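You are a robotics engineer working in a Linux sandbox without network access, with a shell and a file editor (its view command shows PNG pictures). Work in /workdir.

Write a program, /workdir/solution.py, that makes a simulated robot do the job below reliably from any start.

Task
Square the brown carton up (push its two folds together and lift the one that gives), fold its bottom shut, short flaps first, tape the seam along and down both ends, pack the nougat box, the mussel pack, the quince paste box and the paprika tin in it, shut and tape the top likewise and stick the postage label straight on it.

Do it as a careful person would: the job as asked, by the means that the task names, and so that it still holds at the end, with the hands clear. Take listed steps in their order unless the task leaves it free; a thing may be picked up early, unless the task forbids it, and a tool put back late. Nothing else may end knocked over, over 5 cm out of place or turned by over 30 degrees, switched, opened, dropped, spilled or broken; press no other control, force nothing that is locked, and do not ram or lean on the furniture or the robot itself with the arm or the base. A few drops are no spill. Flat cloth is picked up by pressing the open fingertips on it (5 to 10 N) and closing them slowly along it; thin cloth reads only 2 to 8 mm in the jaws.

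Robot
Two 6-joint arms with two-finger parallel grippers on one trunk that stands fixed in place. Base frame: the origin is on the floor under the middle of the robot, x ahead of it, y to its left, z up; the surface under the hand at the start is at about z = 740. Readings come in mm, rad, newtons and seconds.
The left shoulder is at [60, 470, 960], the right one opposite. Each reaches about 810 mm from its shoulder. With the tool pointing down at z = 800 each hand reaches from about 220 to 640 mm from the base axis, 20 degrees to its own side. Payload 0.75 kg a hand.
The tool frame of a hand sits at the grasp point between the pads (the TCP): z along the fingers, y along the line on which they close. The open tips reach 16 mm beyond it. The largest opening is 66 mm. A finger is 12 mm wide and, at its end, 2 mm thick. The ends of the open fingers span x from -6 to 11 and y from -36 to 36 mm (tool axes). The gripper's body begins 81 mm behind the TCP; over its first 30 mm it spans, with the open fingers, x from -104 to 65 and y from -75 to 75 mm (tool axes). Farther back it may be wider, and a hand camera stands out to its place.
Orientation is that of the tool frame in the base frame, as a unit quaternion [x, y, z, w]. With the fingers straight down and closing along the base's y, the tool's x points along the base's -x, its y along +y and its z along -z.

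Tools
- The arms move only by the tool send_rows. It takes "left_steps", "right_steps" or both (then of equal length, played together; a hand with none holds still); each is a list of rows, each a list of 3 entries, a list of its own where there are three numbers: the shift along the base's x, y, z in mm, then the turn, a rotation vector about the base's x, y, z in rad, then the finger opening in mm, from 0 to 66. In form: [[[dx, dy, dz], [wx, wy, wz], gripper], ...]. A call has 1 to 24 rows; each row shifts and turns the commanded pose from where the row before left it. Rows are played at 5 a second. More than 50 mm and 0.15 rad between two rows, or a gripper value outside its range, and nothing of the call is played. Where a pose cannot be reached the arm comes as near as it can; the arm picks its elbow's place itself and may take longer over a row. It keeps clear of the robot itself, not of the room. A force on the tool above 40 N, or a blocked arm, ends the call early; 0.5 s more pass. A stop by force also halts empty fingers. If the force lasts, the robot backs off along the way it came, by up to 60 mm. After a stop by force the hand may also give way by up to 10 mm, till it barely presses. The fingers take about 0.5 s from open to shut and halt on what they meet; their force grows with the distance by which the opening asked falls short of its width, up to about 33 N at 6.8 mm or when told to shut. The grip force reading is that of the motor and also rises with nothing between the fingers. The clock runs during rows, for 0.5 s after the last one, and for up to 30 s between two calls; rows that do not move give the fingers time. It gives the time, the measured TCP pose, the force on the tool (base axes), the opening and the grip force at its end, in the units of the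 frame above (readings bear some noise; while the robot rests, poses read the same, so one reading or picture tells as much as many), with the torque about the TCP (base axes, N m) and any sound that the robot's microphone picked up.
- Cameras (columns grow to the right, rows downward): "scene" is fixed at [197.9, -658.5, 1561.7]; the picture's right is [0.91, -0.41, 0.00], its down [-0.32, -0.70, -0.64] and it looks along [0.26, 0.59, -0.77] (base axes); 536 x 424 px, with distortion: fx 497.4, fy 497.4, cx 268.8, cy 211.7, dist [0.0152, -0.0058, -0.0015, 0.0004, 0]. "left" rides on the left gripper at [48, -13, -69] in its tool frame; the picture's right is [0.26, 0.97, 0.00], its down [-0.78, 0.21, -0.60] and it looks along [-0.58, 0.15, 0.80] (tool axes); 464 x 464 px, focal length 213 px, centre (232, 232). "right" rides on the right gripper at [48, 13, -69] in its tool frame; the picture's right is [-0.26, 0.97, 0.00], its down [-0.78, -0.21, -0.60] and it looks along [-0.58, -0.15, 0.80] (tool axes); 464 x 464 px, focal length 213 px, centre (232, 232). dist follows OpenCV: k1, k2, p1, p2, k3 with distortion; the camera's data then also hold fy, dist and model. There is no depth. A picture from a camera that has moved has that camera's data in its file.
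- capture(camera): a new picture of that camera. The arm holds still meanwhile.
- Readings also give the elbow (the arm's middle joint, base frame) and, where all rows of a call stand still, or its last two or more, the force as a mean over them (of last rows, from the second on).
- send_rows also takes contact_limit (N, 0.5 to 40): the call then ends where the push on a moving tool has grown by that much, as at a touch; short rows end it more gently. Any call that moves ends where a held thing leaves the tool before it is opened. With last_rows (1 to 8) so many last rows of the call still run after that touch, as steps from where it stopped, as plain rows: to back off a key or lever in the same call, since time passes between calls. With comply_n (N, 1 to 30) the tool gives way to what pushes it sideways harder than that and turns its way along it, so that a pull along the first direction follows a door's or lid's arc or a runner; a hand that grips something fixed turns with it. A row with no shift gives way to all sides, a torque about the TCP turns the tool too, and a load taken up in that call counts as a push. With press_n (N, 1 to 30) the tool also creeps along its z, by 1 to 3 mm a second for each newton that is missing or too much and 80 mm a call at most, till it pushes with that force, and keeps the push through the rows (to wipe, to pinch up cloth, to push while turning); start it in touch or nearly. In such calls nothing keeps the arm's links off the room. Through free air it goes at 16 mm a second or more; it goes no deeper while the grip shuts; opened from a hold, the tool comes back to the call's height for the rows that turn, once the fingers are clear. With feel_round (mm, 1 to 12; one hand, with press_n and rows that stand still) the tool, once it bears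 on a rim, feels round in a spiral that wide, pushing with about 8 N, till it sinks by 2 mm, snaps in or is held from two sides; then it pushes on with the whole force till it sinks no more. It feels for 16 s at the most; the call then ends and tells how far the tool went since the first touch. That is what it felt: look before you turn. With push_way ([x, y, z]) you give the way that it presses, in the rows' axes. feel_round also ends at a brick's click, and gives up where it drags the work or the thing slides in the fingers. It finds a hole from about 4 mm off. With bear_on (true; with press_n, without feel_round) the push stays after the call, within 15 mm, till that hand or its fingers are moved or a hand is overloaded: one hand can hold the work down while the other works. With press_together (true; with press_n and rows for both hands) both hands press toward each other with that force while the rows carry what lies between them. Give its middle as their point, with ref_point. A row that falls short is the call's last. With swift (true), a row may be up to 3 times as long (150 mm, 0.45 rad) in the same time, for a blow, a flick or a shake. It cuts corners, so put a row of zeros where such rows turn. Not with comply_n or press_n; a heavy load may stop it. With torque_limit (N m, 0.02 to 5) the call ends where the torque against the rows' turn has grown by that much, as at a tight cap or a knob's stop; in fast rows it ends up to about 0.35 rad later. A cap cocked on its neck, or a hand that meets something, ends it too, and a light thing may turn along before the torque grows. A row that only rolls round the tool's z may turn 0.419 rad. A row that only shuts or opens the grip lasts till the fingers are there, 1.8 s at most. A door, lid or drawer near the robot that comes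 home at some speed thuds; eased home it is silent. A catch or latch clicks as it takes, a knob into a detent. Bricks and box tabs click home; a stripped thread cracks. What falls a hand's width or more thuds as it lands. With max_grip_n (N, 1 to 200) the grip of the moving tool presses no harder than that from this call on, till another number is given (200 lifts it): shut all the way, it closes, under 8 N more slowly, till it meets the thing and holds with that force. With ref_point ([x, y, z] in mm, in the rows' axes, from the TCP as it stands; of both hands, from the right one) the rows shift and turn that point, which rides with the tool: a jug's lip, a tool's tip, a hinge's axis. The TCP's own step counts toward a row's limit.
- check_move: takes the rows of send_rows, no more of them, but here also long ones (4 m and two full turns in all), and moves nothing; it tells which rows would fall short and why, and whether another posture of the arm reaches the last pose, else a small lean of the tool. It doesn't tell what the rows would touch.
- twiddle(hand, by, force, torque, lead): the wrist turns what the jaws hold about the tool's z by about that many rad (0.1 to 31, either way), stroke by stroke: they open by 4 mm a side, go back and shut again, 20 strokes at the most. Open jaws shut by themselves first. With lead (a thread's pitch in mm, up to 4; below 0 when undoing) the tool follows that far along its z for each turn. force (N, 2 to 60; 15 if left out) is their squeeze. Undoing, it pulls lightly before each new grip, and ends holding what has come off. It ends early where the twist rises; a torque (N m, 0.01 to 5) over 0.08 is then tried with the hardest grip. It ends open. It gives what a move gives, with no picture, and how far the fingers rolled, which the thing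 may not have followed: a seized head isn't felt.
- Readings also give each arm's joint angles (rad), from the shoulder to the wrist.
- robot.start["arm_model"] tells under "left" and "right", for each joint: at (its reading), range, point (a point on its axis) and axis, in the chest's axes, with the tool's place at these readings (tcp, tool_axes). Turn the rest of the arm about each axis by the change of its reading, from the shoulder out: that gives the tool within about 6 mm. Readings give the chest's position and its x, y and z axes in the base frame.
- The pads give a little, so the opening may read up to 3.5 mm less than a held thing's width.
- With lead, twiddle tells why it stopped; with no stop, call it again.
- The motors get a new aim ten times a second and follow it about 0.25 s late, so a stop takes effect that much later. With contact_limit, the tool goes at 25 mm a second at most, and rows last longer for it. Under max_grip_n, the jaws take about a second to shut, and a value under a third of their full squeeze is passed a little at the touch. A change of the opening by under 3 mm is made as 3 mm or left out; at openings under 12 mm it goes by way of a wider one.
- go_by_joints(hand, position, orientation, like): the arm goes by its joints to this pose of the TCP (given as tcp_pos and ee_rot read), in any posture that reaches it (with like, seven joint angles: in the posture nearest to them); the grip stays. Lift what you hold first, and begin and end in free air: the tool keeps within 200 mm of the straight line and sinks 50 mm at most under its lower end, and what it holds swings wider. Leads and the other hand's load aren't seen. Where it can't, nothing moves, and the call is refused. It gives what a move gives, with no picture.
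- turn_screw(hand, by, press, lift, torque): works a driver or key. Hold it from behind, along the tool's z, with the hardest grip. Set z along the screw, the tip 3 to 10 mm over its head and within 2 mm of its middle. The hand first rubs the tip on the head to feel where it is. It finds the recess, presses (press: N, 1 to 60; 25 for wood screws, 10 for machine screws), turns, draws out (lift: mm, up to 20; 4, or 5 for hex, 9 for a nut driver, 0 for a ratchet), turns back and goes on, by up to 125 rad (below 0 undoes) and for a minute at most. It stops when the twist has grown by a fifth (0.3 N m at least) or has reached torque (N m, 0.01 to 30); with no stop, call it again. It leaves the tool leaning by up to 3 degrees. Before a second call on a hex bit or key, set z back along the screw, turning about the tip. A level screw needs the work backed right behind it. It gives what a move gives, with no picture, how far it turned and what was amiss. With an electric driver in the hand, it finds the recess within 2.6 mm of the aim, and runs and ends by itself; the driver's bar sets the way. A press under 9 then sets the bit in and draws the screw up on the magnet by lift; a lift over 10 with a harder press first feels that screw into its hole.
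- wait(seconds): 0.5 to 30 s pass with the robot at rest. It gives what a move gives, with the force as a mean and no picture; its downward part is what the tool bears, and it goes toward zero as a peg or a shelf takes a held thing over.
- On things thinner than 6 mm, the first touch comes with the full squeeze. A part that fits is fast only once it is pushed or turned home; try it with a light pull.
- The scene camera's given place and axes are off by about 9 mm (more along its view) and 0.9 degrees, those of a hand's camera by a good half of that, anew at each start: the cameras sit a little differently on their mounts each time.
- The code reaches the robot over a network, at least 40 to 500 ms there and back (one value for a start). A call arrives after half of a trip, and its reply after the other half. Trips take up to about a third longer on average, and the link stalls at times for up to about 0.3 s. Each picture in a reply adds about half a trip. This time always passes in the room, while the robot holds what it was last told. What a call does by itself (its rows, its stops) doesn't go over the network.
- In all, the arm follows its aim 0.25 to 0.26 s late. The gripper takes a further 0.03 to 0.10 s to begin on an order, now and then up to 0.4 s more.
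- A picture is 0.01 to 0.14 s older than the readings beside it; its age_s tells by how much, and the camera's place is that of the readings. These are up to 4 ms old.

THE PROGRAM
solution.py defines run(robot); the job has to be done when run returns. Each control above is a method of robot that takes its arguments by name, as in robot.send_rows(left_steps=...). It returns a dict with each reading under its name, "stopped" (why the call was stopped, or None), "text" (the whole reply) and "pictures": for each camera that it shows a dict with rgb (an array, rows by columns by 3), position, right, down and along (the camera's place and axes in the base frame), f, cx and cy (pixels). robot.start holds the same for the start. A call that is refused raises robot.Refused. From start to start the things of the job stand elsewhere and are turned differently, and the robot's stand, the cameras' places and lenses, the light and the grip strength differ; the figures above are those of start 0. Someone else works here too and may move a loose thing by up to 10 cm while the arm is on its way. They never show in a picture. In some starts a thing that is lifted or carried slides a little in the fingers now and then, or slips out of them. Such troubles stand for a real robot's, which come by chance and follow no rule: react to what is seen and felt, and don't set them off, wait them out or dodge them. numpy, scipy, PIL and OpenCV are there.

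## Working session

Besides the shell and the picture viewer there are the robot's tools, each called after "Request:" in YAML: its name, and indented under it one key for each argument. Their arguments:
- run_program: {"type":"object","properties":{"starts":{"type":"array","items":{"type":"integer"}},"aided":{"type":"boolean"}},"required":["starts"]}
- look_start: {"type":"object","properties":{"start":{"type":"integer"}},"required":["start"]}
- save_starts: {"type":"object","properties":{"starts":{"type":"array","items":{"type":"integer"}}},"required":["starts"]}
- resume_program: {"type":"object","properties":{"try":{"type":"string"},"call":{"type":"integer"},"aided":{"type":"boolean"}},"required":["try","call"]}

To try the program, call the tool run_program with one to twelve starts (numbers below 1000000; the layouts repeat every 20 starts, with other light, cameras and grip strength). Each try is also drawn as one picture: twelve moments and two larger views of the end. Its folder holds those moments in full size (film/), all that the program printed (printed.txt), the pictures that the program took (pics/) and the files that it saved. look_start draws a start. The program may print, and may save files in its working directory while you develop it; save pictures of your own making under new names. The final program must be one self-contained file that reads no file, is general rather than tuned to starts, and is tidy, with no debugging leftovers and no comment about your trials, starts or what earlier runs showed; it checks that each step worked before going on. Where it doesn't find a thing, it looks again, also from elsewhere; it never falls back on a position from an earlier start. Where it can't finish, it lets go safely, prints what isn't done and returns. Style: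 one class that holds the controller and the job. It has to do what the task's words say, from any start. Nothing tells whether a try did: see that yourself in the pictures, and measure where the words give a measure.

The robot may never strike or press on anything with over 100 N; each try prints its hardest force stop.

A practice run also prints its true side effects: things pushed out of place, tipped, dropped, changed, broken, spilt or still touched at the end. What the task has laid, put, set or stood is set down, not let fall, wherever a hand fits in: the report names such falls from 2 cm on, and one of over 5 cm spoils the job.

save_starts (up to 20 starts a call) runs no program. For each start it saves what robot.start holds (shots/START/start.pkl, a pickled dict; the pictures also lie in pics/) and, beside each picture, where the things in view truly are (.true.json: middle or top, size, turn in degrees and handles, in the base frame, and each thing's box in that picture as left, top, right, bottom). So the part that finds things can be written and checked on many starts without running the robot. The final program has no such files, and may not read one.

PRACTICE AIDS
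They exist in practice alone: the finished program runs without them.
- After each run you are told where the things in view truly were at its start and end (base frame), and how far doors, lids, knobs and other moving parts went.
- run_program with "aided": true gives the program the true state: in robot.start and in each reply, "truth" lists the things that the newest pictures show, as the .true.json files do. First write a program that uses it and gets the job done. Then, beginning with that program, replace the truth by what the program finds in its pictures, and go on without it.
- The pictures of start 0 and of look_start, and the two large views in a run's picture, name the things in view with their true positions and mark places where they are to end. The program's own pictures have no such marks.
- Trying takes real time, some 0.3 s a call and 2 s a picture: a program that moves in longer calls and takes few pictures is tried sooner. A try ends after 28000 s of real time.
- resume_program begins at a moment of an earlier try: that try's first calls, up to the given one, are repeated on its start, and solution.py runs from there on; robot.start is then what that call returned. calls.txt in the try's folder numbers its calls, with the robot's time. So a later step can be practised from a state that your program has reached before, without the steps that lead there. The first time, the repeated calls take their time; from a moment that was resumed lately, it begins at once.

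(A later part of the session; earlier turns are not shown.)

```bash
cd /workdir; ls; wc -l src/*.py; cat build.py; cat src/00_head.py src/10_math.py
```

```text
__pycache__
build.py
core.py
crop.py
dev.py
fake.py
fake0.py
last.sh
mont.py
old
pics
runs
shots
solution.py
src
start0
sv.py
t5.py
t6.py
t7.py
v
vt.py
   56 src/00_head.py
  158 src/10_math.py
  115 src/12_vision.py
  127 src/14_match.py
  138 src/15_carton.py
   62 src/16_shapes.py
   69 src/17_fit.py
  352 src/20_motion.py
  186 src/30_eyes.py
  136 src/40_places.py
  153 src/50_square.py
  267 src/60_shut.py
 1819 total
import glob,sys
def source(): return '\n'.join(open(f).read().rstrip('\n')+'\n' for f in sorted(glob.glob('/workdir/src/*.py')))
if __name__=='__main__':
    open(sys.argv[1] if len(sys.argv)>1 else '/workdir/core.py','w').write(source())
"""Squares up a flat carton, shuts and tapes its bottom, packs it, seals it and labels it.

Lengths are in mm and poses are true poses in the base frame: the joint readings plus
offsets that the program finds from its own pictures.
"""
import itertools
from types import SimpleNamespace as Record

import cv2
import numpy as np
from scipy.optimize import least_squares
from scipy.sparse.csgraph import dijkstra
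from scipy.spatial.transform import Rotation

X, Y, Z = np.eye(3)
SIDE = {"left": -1.0, "right": 1.0}
OTHER = {"left": "right", "right": "left"}
CAMERAS = ("left", "right", "scene")
TABLE = 740.0

# The arms.
LOW = np.array([-3.054, -1.815, 0.035, -3.054, -1.832, -3.054])
HIGH = np.array([3.054, 1.221, 3.106, 3.054, 2.199, 3.054])
UPPER_ARM, ELBOW_BEND, FOREARM, HAND = np.hypot(300, 60), np.arctan2(60, 300), 300.0, 199.7
STIFFNESS = np.array([200.0, 300.0, 300.0, 100.0, 100.0, 30.0])
JOINT_COST = np.array([1.5, 1.5, 1.2, 0.6, 0.7, 0.5])
TIP = np.array([0.0, 0.0, 16.0])
OPEN = 66.0

# The first look round: where each hand's camera goes, the spot of the table it looks at, and its roll.
SURVEY = {"left": [(350, 0, 1000, 450, 200, 0), (300, 400, 1050, 400, 150, -30), (300, 0, 1000, 400, -200, -30),
                   (330, 100, 1120, 560, 0, 0), (380, 50, 1000, 400, -150, 150), (350, 50, 1000, 400, 200, 150),
                   (380, 220, 1120, 450, 100, 120), (500, 350, 1000, 450, 200, 30), (250, 100, 1000, 450, 200, 90),
                   (330, 250, 1150, 480, 150, 0)],
          "right": [(350, 0, 1000, 450, -200, 0), (400, -150, 1000, 500, 50, 30), (350, -100, 1000, 400, 100, 150),
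                    (350, -150, 1000, 500, 0, -120), (250, -350, 1000, 450, -450, 120),
                    (500, -400, 1050, 400, -200, -90), (480, -300, 1000, 400, -500, -90),
                    (250, -600, 1050, 450, -500, 30), (330, -450, 1130, 500, -400, -60), (330, -200, 1130, 520, -200, 0)]}

# The carton: its inner size, its flaps and its board. Walls go front, right, back, left; ends go bottom, top.
LENGTH, WIDTH, FLAP, BOARD = 210.0, 145.0, 73.0, 3.7
FRONT, RIGHT, BACK, LEFT = range(4)
BOTTOM, TOP = range(2)
HINGE = (48.5, 45.0, 48.5, 45.0)
HALF_LONG, HALF_WIDE = LENGTH / 2 + BOARD, WIDTH / 2 + BOARD

# The other things: sizes, and the tones (with their spread) that they show against white.
GOODS = {"nougat box": ((135, 52, 22), "cream"), "mussel pack": ((100, 56, 28), "blue"),
         "quince paste box": ((70, 50, 36), "yellow"), "paprika tin": ((48, 38, 66), "red")}
LABEL, FEEDER, TRAY = (114, 76), (118, 120, 75), 8.0
GUN_GRIP, ROLLER = np.array([-52.0, -18.0, -9.0]), np.array([141.5, -50.5, 0.0])
COLOURS = {"wood": ((-0.32, 0.29, 0.33), (0.4, 0.07, 0.08)), "card": ((-0.26, 0.18, 0.32), (0.4, 0.05, 0.07)),
           "white": ((0.1, 0, 0), (0.3, 0.04, 0.05)), "cream": ((0.1, 0.04, 0.09), (0.3, 0.04, 0.045)),
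           "blue": ((-0.5, -0.27, -0.36), (0.6, 0.16, 0.17)), "yellow": ((-0.1, 0.11, 1.1), (0.5, 0.12, 0.45)),
           "red": ((-0.7, 0.9, 0.2), (0.6, 0.3, 0.3)), "orange": ((-0.5, 0.37, 0.72), (0.5, 0.12, 0.25)),
           "slate": ((-0.85, -0.05, -0.09), (0.4, 0.07, 0.09))}

def vec(*values):
    return np.array(values, float)


def norm(v):
    return np.linalg.norm(v, axis=-1)


def unit(v):
    v = np.asarray(v, float)
    return v / norm(v)[..., None]


def wrap(angle, period=2 * np.pi):
    return (angle + period / 2) % period - period / 2


def turn(rotvec):
    rotvec = np.asarray(rotvec, float)
    return Rotation.from_rotvec(rotvec.reshape(-1, 3)).as_matrix().reshape(rotvec.shape + (3,))


def spin(axis, degrees):
    return turn(np.radians(degrees)[..., None] * unit(axis))


def rotvec(rot):
    return Rotation.from_matrix(rot.reshape(-1, 3, 3)).as_rotvec().reshape(rot.shape[:-1])


def heading(v):
    return np.degrees(np.arctan2(v[1], v[0]))


def frame(z, x=None, y=None):
    """The rotation with this z axis and its x (or y) axis as near as can be to the one given."""
    z = unit(z)
    x = np.cross(y, z) if x is None else np.asarray(x, float)
    x = unit(x - z * (x * z).sum(-1, keepdims=True))
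    return np.stack([x, np.cross(z, x), z + 0 * x], -1)


def about(axis, angle):
    """Rotations about a coordinate axis (0, 1 or 2), for an array of angles in rad."""
    rot = np.zeros(np.shape(angle) + (3, 3))
    i, j = (axis + 1) % 3, (axis + 2) % 3
    rot[..., axis, axis] = 1
    rot[..., i, i] = rot[..., j, j] = np.cos(angle)
    rot[..., j, i] = np.sin(angle)
    rot[..., i, j] = -rot[..., j, i]
    return rot


def shoulder(hand):
    return vec(60, -470 * SIDE[hand], 960)


def links(hand, q):
    """Elbow, wrist, TCP and tool rotation for joint angles q (any number of them at once)."""
    s = SIDE[hand]
    base = about(2, s * q[..., 0])
    elbow = shoulder(hand) + UPPER_ARM * (base @ about(1, q[..., 1] + ELBOW_BEND))[..., 2]
    fore = base @ about(1, q[..., 1] + q[..., 2])
    wrist = elbow + FOREARM * fore[..., 2]
    rot = fore @ about(2, s * q[..., 3]) @ about(1, q[..., 4]) @ about(2, s * q[..., 5])
    return elbow, wrist, wrist + HAND * rot[..., 2], rot


def forward(hand, q):
    return links(hand, q)[2:]


def inverse(hand, pos, rot, flipped=False):
    """Joint angles for tool poses, NaN where the pose is too far."""
    s = SIDE[hand]
    w = pos - HAND * rot[..., 2] - shoulder(hand)
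    cos = ((w * w).sum(-1) - UPPER_ARM ** 2 - FOREARM ** 2) / (2 * UPPER_ARM * FOREARM)
    bend = np.arccos(np.clip(cos, -1, 1))
    q1 = np.arctan2(w[..., 1], w[..., 0])
    q2 = (np.arctan2(np.hypot(w[..., 0], w[..., 1]), w[..., 2]) - ELBOW_BEND
          - np.arctan2(FOREARM * np.sin(bend), UPPER_ARM + FOREARM * np.cos(bend)))
    q3 = bend + ELBOW_BEND
    m = np.swapaxes(about(2, q1) @ about(1, q2 + q3), -1, -2) @ rot
    q4 = wrap(s * np.arctan2(m[..., 1, 2], m[..., 0, 2]) + np.pi * flipped)
    q5 = np.arccos(np.clip(m[..., 2, 2], -1, 1)) * (-1 if flipped else 1)
    q6 = wrap(s * np.arctan2(m[..., 2, 1], -m[..., 2, 0]) + np.pi * flipped)
    q = np.stack([s * q1, q2, q3, q4, q5, q6], -1)
    return np.where(np.abs(cos)[..., None] <= 1, q, np.nan)


def joint_drag(hand, q):
    """How far each joint sags under the arm's weight, and how far its friction makes it trail (rad)."""
    elbow, wrist, _, rot = links(hand, q)
    lever = 0.35 * elbow + 0.65 * wrist + 32 * rot[:, 2] - shoulder(hand)
    weight = np.hypot(lever[0], lever[1]) / 400
    return vec(0, 26 * weight, 4, 0, 1, 0) / 1000, vec(3.6, 7.5 + 13 * weight, 7.2, 3.6, 4.5, 4.3) / 1000


def joint_give(hand, q, force, point):
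    """How far the joints give when a point of the tool (in its own frame) pushes with a force."""
    pos, rot = forward(hand, np.vstack([q, q + 1e-5 * np.eye(6)]))
    places = pos + rot @ point
    return (places[1:] - places[0]) @ force / 1e-2 / STIFFNESS


def between(start, end, count):
    """Poses after start up to end, in count even steps."""
    part = np.arange(1, count + 1)[:, None] / count
    swing = rotvec(end[1] @ start[1].T)
    return start[0] + part * (end[0] - start[0]), turn(part * swing) @ start[1]


def box(centre, size, rot=None, corner=0.0):
    """A box whose edges along its z are rounded by corner."""
    return Record(centre=np.array(centre, float), half=np.array(size, float) / 2,
                  rot=np.eye(3) if rot is None else rot, corner=corner)


def box_distance(b, points):
    def outside(s, t):
        return np.hypot(np.maximum(s, 0), np.maximum(t, 0)) + np.minimum(np.maximum(s, t), 0)

    d = np.abs((points - b.centre) @ b.rot) - b.half
    return outside(outside(d[..., 0] + b.corner, d[..., 1] + b.corner) - b.corner, d[..., 2])


def gun_boxes(pos, rot):
    """The tape gun's roll, handle and head; its x points from the handle to the roller."""
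    parts = {"gun roll": ((35, 9, 0), (108, 108, 58), 54), "gun handle": ((-87, -18, -3), (134, 24, 34), 0),
             "gun head": ((112, -30, 0), (84, 66, 58), 20)}
    return {name: box(pos + rot @ vec(*at), size, rot, corner) for name, (at, size, corner) in parts.items()}


def fill(b, radius):
    """Balls (x, y, z, radius) that roughly fill a box."""
    radius = min(radius, max(b.half.min(), 5.0))
    spans = np.maximum(b.half - radius, 0)
    axes = [np.linspace(-s, s, int(np.ceil(s / radius * 1.2)) + 1) for s in spans]
    points = np.array(list(itertools.product(*axes))) @ b.rot.T + b.centre
    return np.column_stack([points, np.full(len(points), radius)])


def hand_balls(hand, opening):
    """Balls that fill the fingers, and balls that fill the rest of the hand, in the tool frame."""
    fingers, body = [], []
    for side in (-1, 1):
        for z in (15, 6, -4, -15, -27, -40):
            radius, half = 1 + (16 - z) * 0.197, 5 + (16 - z) * 0.41
            fingers += [(x * (half - radius), side * (opening / 2 + radius), z, radius) for x in (-1, 0, 1)]
        body += [(x, side * (opening / 2 + 12), -64, 14) for x in (-9, 9)]
        body += [(-95, side * 15, -107, 10), (-95, side * 15, -133, 10)]
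    body += [(x, y, -91, 12) for x in (-24, 14) for y in np.linspace(-64, 64, 7)]
    body += [(x, 13 * SIDE[hand], -84, 16) for x in (34, 51)]
    body += [(x, 0, -120, 25) for x in (-45, -78)]
    body += [(0, 0, z, 35) for z in (-120, -155, -190, -220)]
    return np.array(fingers, float), np.array(body, float)
```

```bash
cd /workdir; cat src/15_carton.py src/17_fit.py
```

```text
def tilted(tilt, azimuth):
    """The direction that leans from straight down by tilt toward azimuth (degrees)."""
    t, a = np.radians(np.broadcast_arrays(tilt, azimuth))
    return np.stack([np.sin(t) * np.cos(a), np.sin(t) * np.sin(a), -np.cos(t)], -1)


def grid(*axes):
    return [values.ravel() for values in np.meshgrid(*axes, indexing="ij")]


def changed(record, **changes):
    return Record(**{**vars(record), **changes})


def wall(carton, index):
    """A wall's inner middle, its direction round the carton, its outward normal and its length.

    The carton's x runs along the front wall and its y from the bottom to the top; its angle is
    that of the fold between the front and the left wall, near 0 when flat and 90 when square.
    """
    u, axis, n = carton.rot.T
    e = u * np.cos(np.radians(carton.angle)) + n * np.sin(np.radians(carton.angle))
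    along, middle, length = [(u, -e * WIDTH, LENGTH), (e, u * LENGTH, WIDTH),
                             (-u, e * WIDTH, LENGTH), (-e, -u * LENGTH, WIDTH)][index]
    return Record(middle=carton.pos + middle / 2, along=along, out=np.cross(axis, along), length=length)


def flap(carton, end, index, angle=None):
    """A flap's hinge, the way from there to its edge and its outward normal, folded in by angle."""
    w, up = wall(carton, index), carton.rot[:, 1] * (2 * end - 1)
    angle = np.radians(carton.flaps[end, index] if angle is None else angle)
    return Record(hinge=w.middle + HINGE[index] * up, along=w.along, length=w.length - 4,
                  way=up * np.cos(angle) - w.out * np.sin(angle), out=w.out * np.cos(angle) + up * np.sin(angle))


def carton_boxes(carton):
    boxes = {}
    for index in range(4):
        w = wall(carton, index)
        boxes[f"carton wall {index}"] = box(w.middle + w.out * BOARD / 2, (w.length, 2 * HINGE[index], BOARD),
                                            frame(w.out, x=w.along))
        for end in (BOTTOM, TOP):
            f = flap(carton, end, index)
            boxes[f"carton flap {end}{index}"] = box(f.hinge + f.way * FLAP / 2 + w.out * BOARD / 2,
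                                                     (f.length, FLAP, BOARD), frame(f.out, x=f.along))
    return boxes


def carton_points(carton, step=30.0):
    return np.vstack([box_edges(b, step)[:, :3] for b in carton_boxes(carton).values()])


def turned(carton, rot, centre=None):
    """The carton turned about its middle, or about another point."""
    centre = carton.pos if centre is None else centre
    return changed(carton, pos=centre + rot @ (carton.pos - centre), rot=rot @ carton.rot)


def set_on(carton, height):
    """The carton with its lowest point at a height."""
    lowest = min(b.centre[2] - np.abs(b.rot[2]) @ b.half for b in carton_boxes(carton).values())
    return changed(carton, pos=carton.pos + (height - lowest) * Z)


def put_at(carton, x, y, yaw):
    """The carton moved over the table, with its long walls along yaw or the reverse, whichever is nearer."""
    rot = spin(Z, wrap(yaw - heading(carton.rot[:, 0]), 180)) @ carton.rot
    return changed(carton, pos=vec(x, y, carton.pos[2]), rot=rot)


def on_the_way(start, end, part):
    return changed(turned(start, turn(part * rotvec(end.rot @ start.rot.T))), pos=start.pos + part * (end.pos - start.pos))


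def folded(carton, end, angles):
    """The carton with some flaps of one end at other angles."""
    flaps = carton.flaps.copy()
    flaps[end, list(angles)] = list(angles.values())
    return changed(carton, flaps=flaps)


def upper_end(carton):
    return TOP if carton.rot[2, 1] > 0 else BOTTOM


def lid(carton):
    """The middle of a standing carton's upper face, the seam's way ahead, and the way to its left."""
    ahead = carton.rot[:, 0] * np.sign(carton.rot[0, 0])
    return carton.pos + Z * (HINGE[FRONT] + BOARD), ahead, np.cross(Z, ahead)


def long_sides(carton):
    """The long wall on each hand's side."""
    left = FRONT if wall(carton, FRONT).out @ lid(carton)[2] > 0 else BACK
    return {"left": left, "right": 2 - left}


def tool_options(tilts, azimuths):
    """Tool rotations that lean toward azimuths, either way up, with the tilt, azimuth and roll of each."""
    tilt, azimuth, roll = grid(tilts, azimuths, [0, 180])
    return frame(tilted(tilt, azimuth), x=-Z) @ spin(Z, roll), tilt, azimuth, roll


def touching(point, normal, rot, gap=0.0):
    """The TCP where the fingertips touch a face at point."""
    corners = np.array([(x, y * (gap / 2 + 2), 0) for x in (-6, 7) for y in (-1, 1)])
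    return point - rot @ TIP + normal * np.max(-(normal @ rot) @ corners.T, -1)[..., None]


def on_flap(f, side, rot, reach=52.0):
    """The TCP where shut fingers meet a flap's outer (side 1) or inner face, with their tips or their flank."""
    normal, fingers = side * f.out, rot[..., 2]
    slope = np.minimum(np.arctan2(-fingers @ normal, -fingers @ f.way) - np.radians(22), 0)[..., None]
    edge = f.hinge + f.out * BOARD * (side > 0) + FLAP * f.way
    return touching(edge - (FLAP - reach) * (f.way * np.cos(slope) + normal * np.sin(slope)), normal, rot)


def astride(f, skew, roll):
    """Tool rotations with the fingers on both sides of a flap, skewed in its plane."""
    skew = np.radians(skew)[:, None]
    return frame(f.along * np.sin(skew) - f.way * np.cos(skew), y=f.out) @ spin(Z, roll)


def gun_hold():
    """How the tool is turned in the gun's own axes while it holds the handle."""
    return frame(tilted(45, 0), x=X)


def gun_load():
    return np.vstack([fill(b, 20) for b in gun_boxes(-GUN_GRIP @ gun_hold(), gun_hold().T).values()])


def gun_pose(carton, along, above, lean):
    """The tool pose that has the gun's roller at a place over the seam, with the gun leaning back by lean."""
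    top, ahead, left = lid(carton)
    rot = spin(-left, float(lean)) @ np.column_stack([-Z, ahead, -left])
    return top + along * ahead + above * Z + rot @ (GUN_GRIP - ROLLER), rot @ gun_hold()


def carton_shape(carton):
    """The edges of a carton as it is folded, with its origin below its middle at zero height."""
    boxes = carton_boxes(changed(carton, pos=carton.pos * Z))
    edges = [box_edges(b, 12) for name, b in boxes.items() if "wall" in name]
    edges += [flap_edges(changed(carton, pos=carton.pos * Z), end, index) for end in (BOTTOM, TOP) for index in range(4)]
    return Record(boxes=list(boxes.values()), edges=np.vstack(edges), spots=np.zeros((0, 9)))


def flap_edges(carton, end, index, angle=None):
    f = flap(carton, end, index, angle)
    root = f.hinge + wall(carton, index).out * BOARD / 2 + np.outer((-0.5, 0.5), f.along * f.length)
    edge = root + FLAP * f.way
    return strokes([root[0], edge[0], edge[1]], [edge[0], edge[1], root[1]], 9)


def fit_flap(carton, end, index, views, span):
    """The angle at which a flap's edges show best, near the one it is thought to have."""
    angles = carton.flaps[end, index] + np.arange(-span, span + 1, 3.0)
    edges = np.array([flap_edges(carton, end, index, angle) for angle in angles])
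    others = [b for name, b in carton_boxes(carton).items() if name != f"carton flap {end}{index}"]
    total = np.zeros(len(angles))
    for view in views:
        votes, known = edge_votes(view, edges[..., :3], edges[..., 3:], 1)
        total += ((votes - 0.15 * known) * ~hidden(edges[..., :3], view.pos, others)).mean(-1)
    return angles[np.argmax(total - 0.001 * np.abs(angles - carton.flaps[end, index]))]


def fit_carton(guess, views, reach=24.0, swing=12.0, loose=(), shear=0.0):
    """The carton that fits the views best near a guess, and how well it fits.

    The flaps of the ends in loose may stand at other angles than guessed, and the folds may be
    off by up to shear degrees.
    """
    def at(carton, place):
        return changed(turned(carton, spin(Z, place[3])), pos=place[:3] + carton.pos * Z)

    def polish(carton, first):
        fit = refine(carton_shape(carton), vec(*carton.pos[:2], 0, 0), views, first=first)
        return changed(at(carton, fit.place), score=fit.edge)

    def sheared(carton, by):
        lowest = carton_points(carton)[:, 2].min()
        carton = changed(carton, angle=carton.angle + by)
        carton = turned(carton, spin(Z, by / 3 * carton.rot[2, 1]))
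        return changed(carton, pos=carton.pos + (lowest - carton_points(carton)[:, 2].min()) * Z)

    shifts, starts = np.arange(-reach, reach + 1, 8.0), []
    places = np.column_stack(grid(guess.pos[0] + shifts, guess.pos[1] + shifts, [0], np.arange(-swing, swing + 1, 4.0)))
    for by in np.arange(-(shear // 10), shear // 10 + 1) * 10:
        carton = sheared(guess, by)
        shape = carton_shape(carton)
        shape.edges = shape.edges[::3]
        edge = agreement(shape, places, views, 0, vec(*guess.pos[:2], 0, 0))[0]
        for _ in range(3):
            place = places[np.argmax(edge)]
            starts.append((edge.max(), at(carton, place)))
            edge[(norm(places[:, :2] - place[:2]) < 14) & (np.abs(places[:, 3] - place[3]) < 9)] = -1
    fits = []
    for _, carton in sorted(starts, key=lambda start: -start[0])[:3]:
        carton = polish(carton, 0)
        for span, step in ((60, 4.0), (15, 1.5)):
            for end in loose:
                carton = folded(carton, end, {i: fit_flap(carton, end, i, views, span) for i in range(4)})
            carton = max([polish(sheared(carton, by), 1) for by in ((0, -step, step) if shear else (0,))],
                         key=lambda fit: fit.score)
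        fits.append(carton)
    return max(fits, key=lambda fit: fit.score)
```

```bash
cd /workdir; cat src/20_motion.py
```

```text
class Packer:
    """The arms' controller, the eyes and the job."""

    def __init__(self, robot):
        self.robot = robot
        self.now = robot.start
        self.rng = np.random.default_rng(0)
        self.offset = {h: np.zeros(6) for h in SIDE}
        self.grip = {h: OPEN for h in SIDE}
        self.load = {h: np.zeros((0, 4)) for h in SIDE}
        self.point = {h: TIP for h in SIDE}
        self.aim, self.slip, self.trim, self.push, self.sent = {}, {}, {}, {}, {}
        for hand in SIDE:
            self.restart(hand)
        self.table, self.table_edge = TABLE, 0.0
        self.world = {"stand": box((0, 0, 730), (350, 1400, 200))}
        self.errors = {camera: np.zeros(12) for camera in CAMERAS}
        self.mount, self.white, self.things, self.held = {}, {}, {}, {}
        self.carton = None
        self.heard = ""

    # ------------------------------------------------------------------ readings

    def call(self, name, **arguments):
        reply = getattr(self.robot, name)(**arguments)
        if "t" in reply:
            self.now = reply
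            self.heard += str(reply.get("heard", ""))
        return reply

    def reading(self, hand):
        """The joint angles as read, freed of their noise by the steadier reading of the tool's pose."""
        rough = np.delete(np.array(self.now[hand + "_joint angles"], float), 2)
        fine = inverse(hand, *self.read_pose(hand), rough[4] < 0)
        return fine if np.abs(fine - rough).max() < 0.02 else rough

    def read_pose(self, hand):
        return (np.array(self.now[hand + "_tcp_pos"], float),
                Rotation.from_quat(self.now[hand + "_ee_rot"]).as_matrix())

    def joints(self, hand):
        return self.reading(hand) + self.offset[hand]

    def pose(self, hand):
        """Where the tool is."""
        return forward(hand, self.joints(hand))

    def goal(self, hand):
        """Where the tool was last told to be."""
        return forward(hand, self.aim[hand] + self.offset[hand])

    def tip(self, hand):
        """Where the point that the hand works with is."""
        pos, rot = self.pose(hand)
        return pos + rot @ self.point[hand]

    def gap(self, hand):
        return self.now[hand + "_finger_gap"]

    def restart(self, hand):
        """Takes the arm to be told to stay where it is, as it is after a stop."""
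        self.aim[hand] = self.reading(hand)
        self.slip[hand], self.trim[hand], self.push[hand] = np.zeros(6), np.zeros(6), np.zeros(3)
        self.sent[hand] = forward(hand, self.aim[hand] - joint_drag(hand, self.aim[hand])[0])

    # ------------------------------------------------------------------ moving

    def command(self, hand, q):
        """Aims at true joint angles q and gives the angles to command for them."""
        aim = q - self.offset[hand]
        step = aim - self.aim[hand]
        sag, friction = joint_drag(hand, aim)
        self.slip[hand] = np.clip(self.slip[hand] + step / 0.001, -1, 1)
        self.trim[hand] = self.trim[hand] * np.exp(-np.abs(step) / 0.25)
        self.aim[hand] = aim
        give = joint_give(hand, q, self.push[hand], self.point[hand]) if self.push[hand].any() else 0
        return aim - sag + self.slip[hand] * friction + self.trim[hand] + give

    def follow(self, paths, grips=None, pushes=None, **options):
        """Plays joint paths (one row each entry) of one or both hands.

        On the way, the force that a hand pushes with changes evenly to the one in pushes, and stays.
        """
        self.grip.update(grips or {})
        rows = {hand: [] for hand in paths}
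        count = max(map(len, paths.values()))
        for i in range(count):
            for hand, force in (pushes or {}).items():
                self.push[hand] = self.push[hand] + (force - self.push[hand]) / (count - i)
            poses = {h: forward(h, self.command(h, path[min(i, len(path) - 1)])) for h, path in paths.items()}
            size = max(max(norm(pos - self.sent[h][0]) / 49, norm(rotvec(rot @ self.sent[h][1].T)) / 0.147)
                       for h, (pos, rot) in poses.items())
            for hand, pose in poses.items():
                for pos, rot in zip(*between(self.sent[hand], pose, int(size) + 1)):
                    shift = np.round(pos - self.sent[hand][0], 1)
                    swing = np.round(rotvec(rot @ self.sent[hand][1].T), 3)
                    self.sent[hand] = self.sent[hand][0] + shift, turn(swing) @ self.sent[hand][1]
                    rows[hand].append([shift.tolist(), swing.tolist(), float(self.grip[hand])])
        for first in range(0, len(rows[hand]), 24):
            reply = self.call("send_rows", **{h + "_steps": r[first:first + 24] for h, r in rows.items()}, **options)
            short = [h for h in paths if any(key.startswith(h + " hand out of reach") for key in reply)]
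            if reply["stopped"] or short:
                for hand in SIDE if reply["stopped"] else paths:
                    self.restart(hand)
                raise RuntimeError(reply["stopped"] or f"the {short[0]} hand fell short")

    def solve(self, hand, pos, rot):
        """The joint path for a row of tool poses, in the wrist's present posture."""
        path = inverse(hand, np.asarray(pos, float), rot, self.aim[hand][4] + self.offset[hand][4] < 0)
        if np.isnan(path).any():
            raise RuntimeError(f"the {hand} hand cannot reach")
        return path

    def glide(self, ways, step=25.0, **options):
        """Moves hands in step with each other along straight lines through their lists of poses."""
        last, paths = {hand: self.goal(hand) for hand in ways}, {hand: [] for hand in ways}
        for poses in zip(*ways.values()):
            poses = dict(zip(ways, poses))
            count = max(max(norm(pos - last[h][0]) / step, norm(rotvec(rot @ last[h][1].T)) / 0.1, 1)
                        for h, (pos, rot) in poses.items())
            for hand, pose in poses.items():
                paths[hand] += list(self.solve(hand, *between(last[hand], pose, int(np.ceil(count - 1e-6)))))
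            last = poses
        self.follow(paths, **options)

    def trace(self, strokes, marks, step=25.0, **options):
        """Moves hands through some waypoints of their strokes."""
        self.glide({s.hand: [(s.pos[j], s.rot[j]) for j in marks] for s in strokes}, step, **options)

    def shift(self, hand, *moves, step=25.0, **options):
        pos, rot = self.goal(hand)
        self.glide({hand: [(pos + move, rot) for move in np.cumsum(moves, 0)]}, step, **options)

    def press(self, pushes, rows=4):
        """Changes the forces that hands push with where they are."""
        self.follow({h: [self.aim[h] + self.offset[h]] * rows for h in pushes}, pushes=pushes)

    def set_grip(self, hand, opening, rows=3, **options):
        self.follow({hand: [self.aim[hand] + self.offset[hand]] * rows}, {hand: opening}, **options)

    def settle(self, *hands, tolerance=2.0):
        """Nudges hands in free air until they stand where they were told to."""
        for _ in range(3):
            paths = {}
            for hand in hands:
                if norm(self.pose(hand)[0] - self.goal(hand)[0]) > tolerance:
                    error = self.reading(hand) - self.aim[hand]
                    error = np.where(np.abs(error) > vec(1.5, 1.5, 2, 4, 4, 6) / 1000, np.clip(error, -0.04, 0.04), 0)
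                    way = np.where(error == 0, self.slip[hand], -np.sign(error))
                    # A joint that must turn back is led short, so that it does not overshoot.
                    short = 0.2 * (way - self.slip[hand]) * joint_drag(hand, self.aim[hand])[1]
                    self.trim[hand], self.slip[hand] = self.trim[hand] - error - short, way
                    paths[hand] = [self.aim[hand] + self.offset[hand]] * 2
            if not paths:
                return
            self.follow(paths)

    # ------------------------------------------------------------------ planning

    def balls(self, hand, q, opening=None):
        """Centres and radii of balls that fill the arm, and how many of them (the first) may touch things."""
        fingers, body = hand_balls(hand, self.grip[hand] if opening is None else opening)
        local = np.vstack([self.load[hand], fingers, body])
        elbow, wrist, pos, rot = links(hand, q)
        part = np.linspace(0, 0.85, 6)[:, None]
        centres = np.concatenate([pos[..., None, :] + local[:, :3] @ np.swapaxes(rot, -1, -2),
                                  elbow[..., None, :] + part * (wrist - elbow)[..., None, :]], -2)
        return centres, np.r_[local[:, 3], np.full(6, 38.0)], len(local) - len(body)

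    def clearance(self, hand, q, opening=None, touch=(), ignore=(), other=None):
        """How far the arm stays from everything at each of the joint vectors q.

        The fingers and what they hold may meet the things named in touch. The other arm is taken
        to stand at the joint angles other, or where it is.
        """
        centres, radii, soft = self.balls(hand, q, opening)
        lowest, highest = centres.reshape(-1, 3).min(0) - 100, centres.reshape(-1, 3).max(0) + 100
        room = np.full(q.shape[:-1], 60.0)
        for name, b in self.world.items():
            span = np.abs(b.rot) @ b.half
            if name.startswith(tuple(ignore)) or (b.centre + span < lowest).any() or (b.centre - span > highest).any():
                continue
            first = soft if name.startswith(tuple(touch)) else 0
            room = np.minimum(room, (box_distance(b, centres[..., first:, :]) - radii[first:]).min(-1))
        if "arm" not in ignore:
            theirs, their_radii, _ = self.balls(OTHER[hand], self.joints(OTHER[hand]) if other is None else other)
            near = ((theirs > lowest - 40) & (theirs < highest + 40)).all(-1)
            if near.any():
                theirs = theirs[near]
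                square = (centres ** 2).sum(-1)[..., None] - 2 * centres @ theirs.T + (theirs ** 2).sum(-1)
                apart = np.sqrt(np.maximum(square, 0)) - radii[:, None] - their_radii[near]
                room = np.minimum(room, apart.min((-1, -2)) - 10)
        return room

    def choose(self, hand, pos, rot, cost=0.0, want=20.0, least=3.0, leap=(), opening=OPEN, touch=(), ignore=()):
        """Picks the best of several strokes, given as poses [option, waypoint].

        Gives a record with the option's index, its poses, its joint angles and its strain (lower is
        better). From the waypoints in leap, the arm will travel to the next by any way.
        """
        pos, rot = np.broadcast_arrays(np.asarray(pos, float)[..., None], rot)
        pos = pos[..., 0]
        count = len(pos)
        q = np.concatenate([inverse(hand, pos, rot, flipped) for flipped in (False, True)])
        read = q - self.offset[hand]
        slack = np.minimum(read - LOW, HIGH - read).min((-1, -2))
        slack = np.minimum(slack, q[..., 2].min(-1) - ELBOW_BEND - 0.38)
        slack = np.minimum(slack, np.abs(read[..., 4]).min(-1) - 0.15)
        steps = np.abs(np.diff(q, axis=1))
        jump = np.delete(steps, list(leap), 1).max((-1, -2), initial=0)
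        way_there = 0.3 * np.abs(q[:, 0] - self.joints(hand)) @ JOINT_COST
        score = (np.tile(cost + np.zeros(count), 2) + 10 * np.maximum(0.3 - slack, 0) + way_there
                 + 0.3 * steps[:, list(leap)].sum(1) @ JOINT_COST)
        order = [i for i in np.argsort(score) if slack[i] > 0.05 and jump[i] < 1.2][:400]
        best = None
        for first in range(0, len(order), 24):
            some = np.array(order[first:first + 24])
            if best and score[some[0]] > best.score:
                break
            room = self.clearance(hand, q[some], opening, touch, ignore + ("arm",)).min(-1)
            total = np.where(room > least, score[some] + 0.4 * np.maximum(want - room, 0), np.inf)
            k = np.argmin(total)
            if total[k] < (best.score if best else np.inf):
                index = some[k] % count
                best = Record(hand=hand, index=index, q=q[some[k]], pos=pos[index].copy(), rot=rot[index],
                              score=total[k], strain=total[k] - way_there[some[k]], opening=opening)
        if not best:
            raise RuntimeError(f"the {hand} hand cannot get there")
        return best

    def route(self, hand, start, end, **contact):
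        """Joint waypoints from start to end that keep clear of everything."""
        ends = np.array([start, end])
        end_points = forward(hand, ends)[0]
        end_room = np.minimum(self.clearance(hand, ends, **contact), 20) - 3

        def clear(q):
            away = norm(forward(hand, q)[0][:, None] - end_points) + 60 * norm((q[:, None] - ends)[..., 3:])
            return self.clearance(hand, q, **contact) > np.minimum(end_room + 0.2 * away, 25).min(-1)

        def passable(a, b):
            return clear(np.linspace(a, b, int(np.abs(b - a) @ JOINT_COST / 0.07) + 3)).all()

        if passable(start, end):
            return [end]
        nodes = [start, end]
        for q in ends:
            pos, rot = forward(hand, q)
            ways = [Z, -rot[:, 2], unit(Z - rot[:, 2] + 1e-6), unit(shoulder(hand) + 400 * Z - pos)]
            lifted = pos + np.array([way * far for way in ways for far in (40, 90, 160, 250)])
            nodes += list(inverse(hand, lifted, np.broadcast_to(rot, (len(lifted), 3, 3)), q[4] < 0))
        nodes = np.array([q for q in nodes if not np.isnan(q).any()])
        for spread in (0.15, 0.3, 0.5):
            a, b = (nodes[self.rng.integers(len(nodes), size=90)] for _ in range(2))
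            mixed = a + self.rng.random((90, 1)) * (b - a) + self.rng.normal(0, spread, (90, 6))
            mixed[:, 1] -= self.rng.random(90) * 2 * spread
            extra = np.vstack([nodes[2:], mixed])
            read = extra - self.offset[hand]
            extra = extra[((read > LOW + 0.08) & (read < HIGH - 0.08)).all(-1) & (extra[:, 2] > 0.4)]
            nodes = np.vstack([ends, extra[clear(extra)]])
            length = norm((nodes[:, None] - nodes) * JOINT_COST) + 0.15
            length[0, 1] = length[1, 0] = np.inf
            passed = set()
            for _ in range(150):
                far, before = dijkstra(length + 0.15 * length ** 2, indices=1, return_predecessors=True)
                if np.isinf(far[0]):
                    break
                chain = [0]
                while chain[-1] != 1:
                    chain.append(before[chain[-1]])
                for i, j in zip(chain, chain[1:]):
                    if (i, j) not in passed and not passable(nodes[i], nodes[j]):
                        length[i, j] = length[j, i] = np.inf
                        break
                    passed.add((i, j))
                else:
                    return list(nodes[chain[1:]])
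        raise RuntimeError(f"no clear way for the {hand} arm")

    def by_joints(self, hand, q, depth=0):
        """One straight move in joint space, for where rows would meet the wrist's singularity."""
        before = self.aim[hand], self.slip[hand], self.trim[hand]
        command = self.command(hand, q)
        pos, rot = forward(hand, command)
        try:
            reply = self.call("go_by_joints", hand=hand, position=pos.tolist(), like=np.insert(command, 2, 0).tolist(),
                              orientation=Rotation.from_matrix(rot).as_quat().tolist())
        except self.robot.Refused as refusal:
            self.aim[hand], self.slip[hand], self.trim[hand] = before
            if depth == 3:
                raise RuntimeError(str(refusal)) from refusal
            middle = (self.aim[hand] + self.offset[hand] + q) / 2
            if abs(middle[4]) < 0.15:
                middle[4] = np.copysign(0.15, middle[4])
            self.by_joints(hand, middle, depth + 1)
            self.by_joints(hand, q, depth + 1)
            return
        self.sent[hand] = pos, rot
        if reply["stopped"]:
            for h in SIDE:
                self.restart(h)
            raise RuntimeError(reply["stopped"])

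    def pass_through(self, hand, waypoints, grips, pace):
        last, path = self.aim[hand] + self.offset[hand], []
        for q in waypoints:
            wrist = vec(last[4], q[4]) - self.offset[hand][4]
            if wrist[0] * wrist[1] < 0 or np.abs(wrist).min() < 0.14:
                if path:
                    self.follow({hand: path}, grips)
                self.by_joints(hand, q)
                path = []
            else:
                pos, rot = forward(hand, np.linspace(last, q, 11))
                rows = max(norm(np.diff(pos, axis=0)).max() * 10 / 45, np.abs(q - last).max() / 0.16,
                           norm(rotvec(rot[1:] @ np.swapaxes(rot[:-1], 1, 2))).max() * 10 / 0.135)
                path += list(np.linspace(last, q, int(rows / pace) + 2)[1:])
            last = q
        self.follow({hand: path + [last]}, grips)
        if np.abs(self.joints(hand) - last).max() > 0.1:
            self.restart(hand)
            raise RuntimeError(f"the {hand} arm did not arrive")

    def travel(self, hand, end, grip=None, pace=1.0):
        """Takes the arm through free air to the joint angles end."""
        grip = self.grip[hand] if grip is None else grip
        if grip != self.grip[hand] and self.clearance(hand, self.joints(hand), OPEN) < 5:
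            self.travel(hand, end, None, pace)
            self.set_grip(hand, grip)
            return
        for tries_left in (2, 1, 0):
            waypoints = self.route(hand, self.aim[hand] + self.offset[hand], end, opening=max(grip, self.grip[hand]))
            try:
                self.pass_through(hand, waypoints, {hand: grip}, pace)
                return
            except RuntimeError:
                if not tries_left or (hand in self.held and self.gap(hand) < 10):
                    raise

    def rest(self, hand):
        self.travel(hand, inverse(hand, vec(280, -520 * SIDE[hand], 1050), frame(-Z, x=-X)))

    def begin(self, *strokes, busy=(), pace=1.0):
        """Takes hands to the starts of their strokes; an arm that is in the way, and not busy, makes room."""
        for stroke in strokes:
            other = OTHER[stroke.hand]
            way = stroke.q if len(strokes) == 1 else stroke.q[:1]
            if other not in busy and self.clearance(stroke.hand, way, ignore=tuple(self.world)).min() < 25:
                self.rest(other)
            self.travel(stroke.hand, stroke.q[0], None if stroke.hand in self.held else stroke.opening, pace)
            busy += (stroke.hand,)
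```

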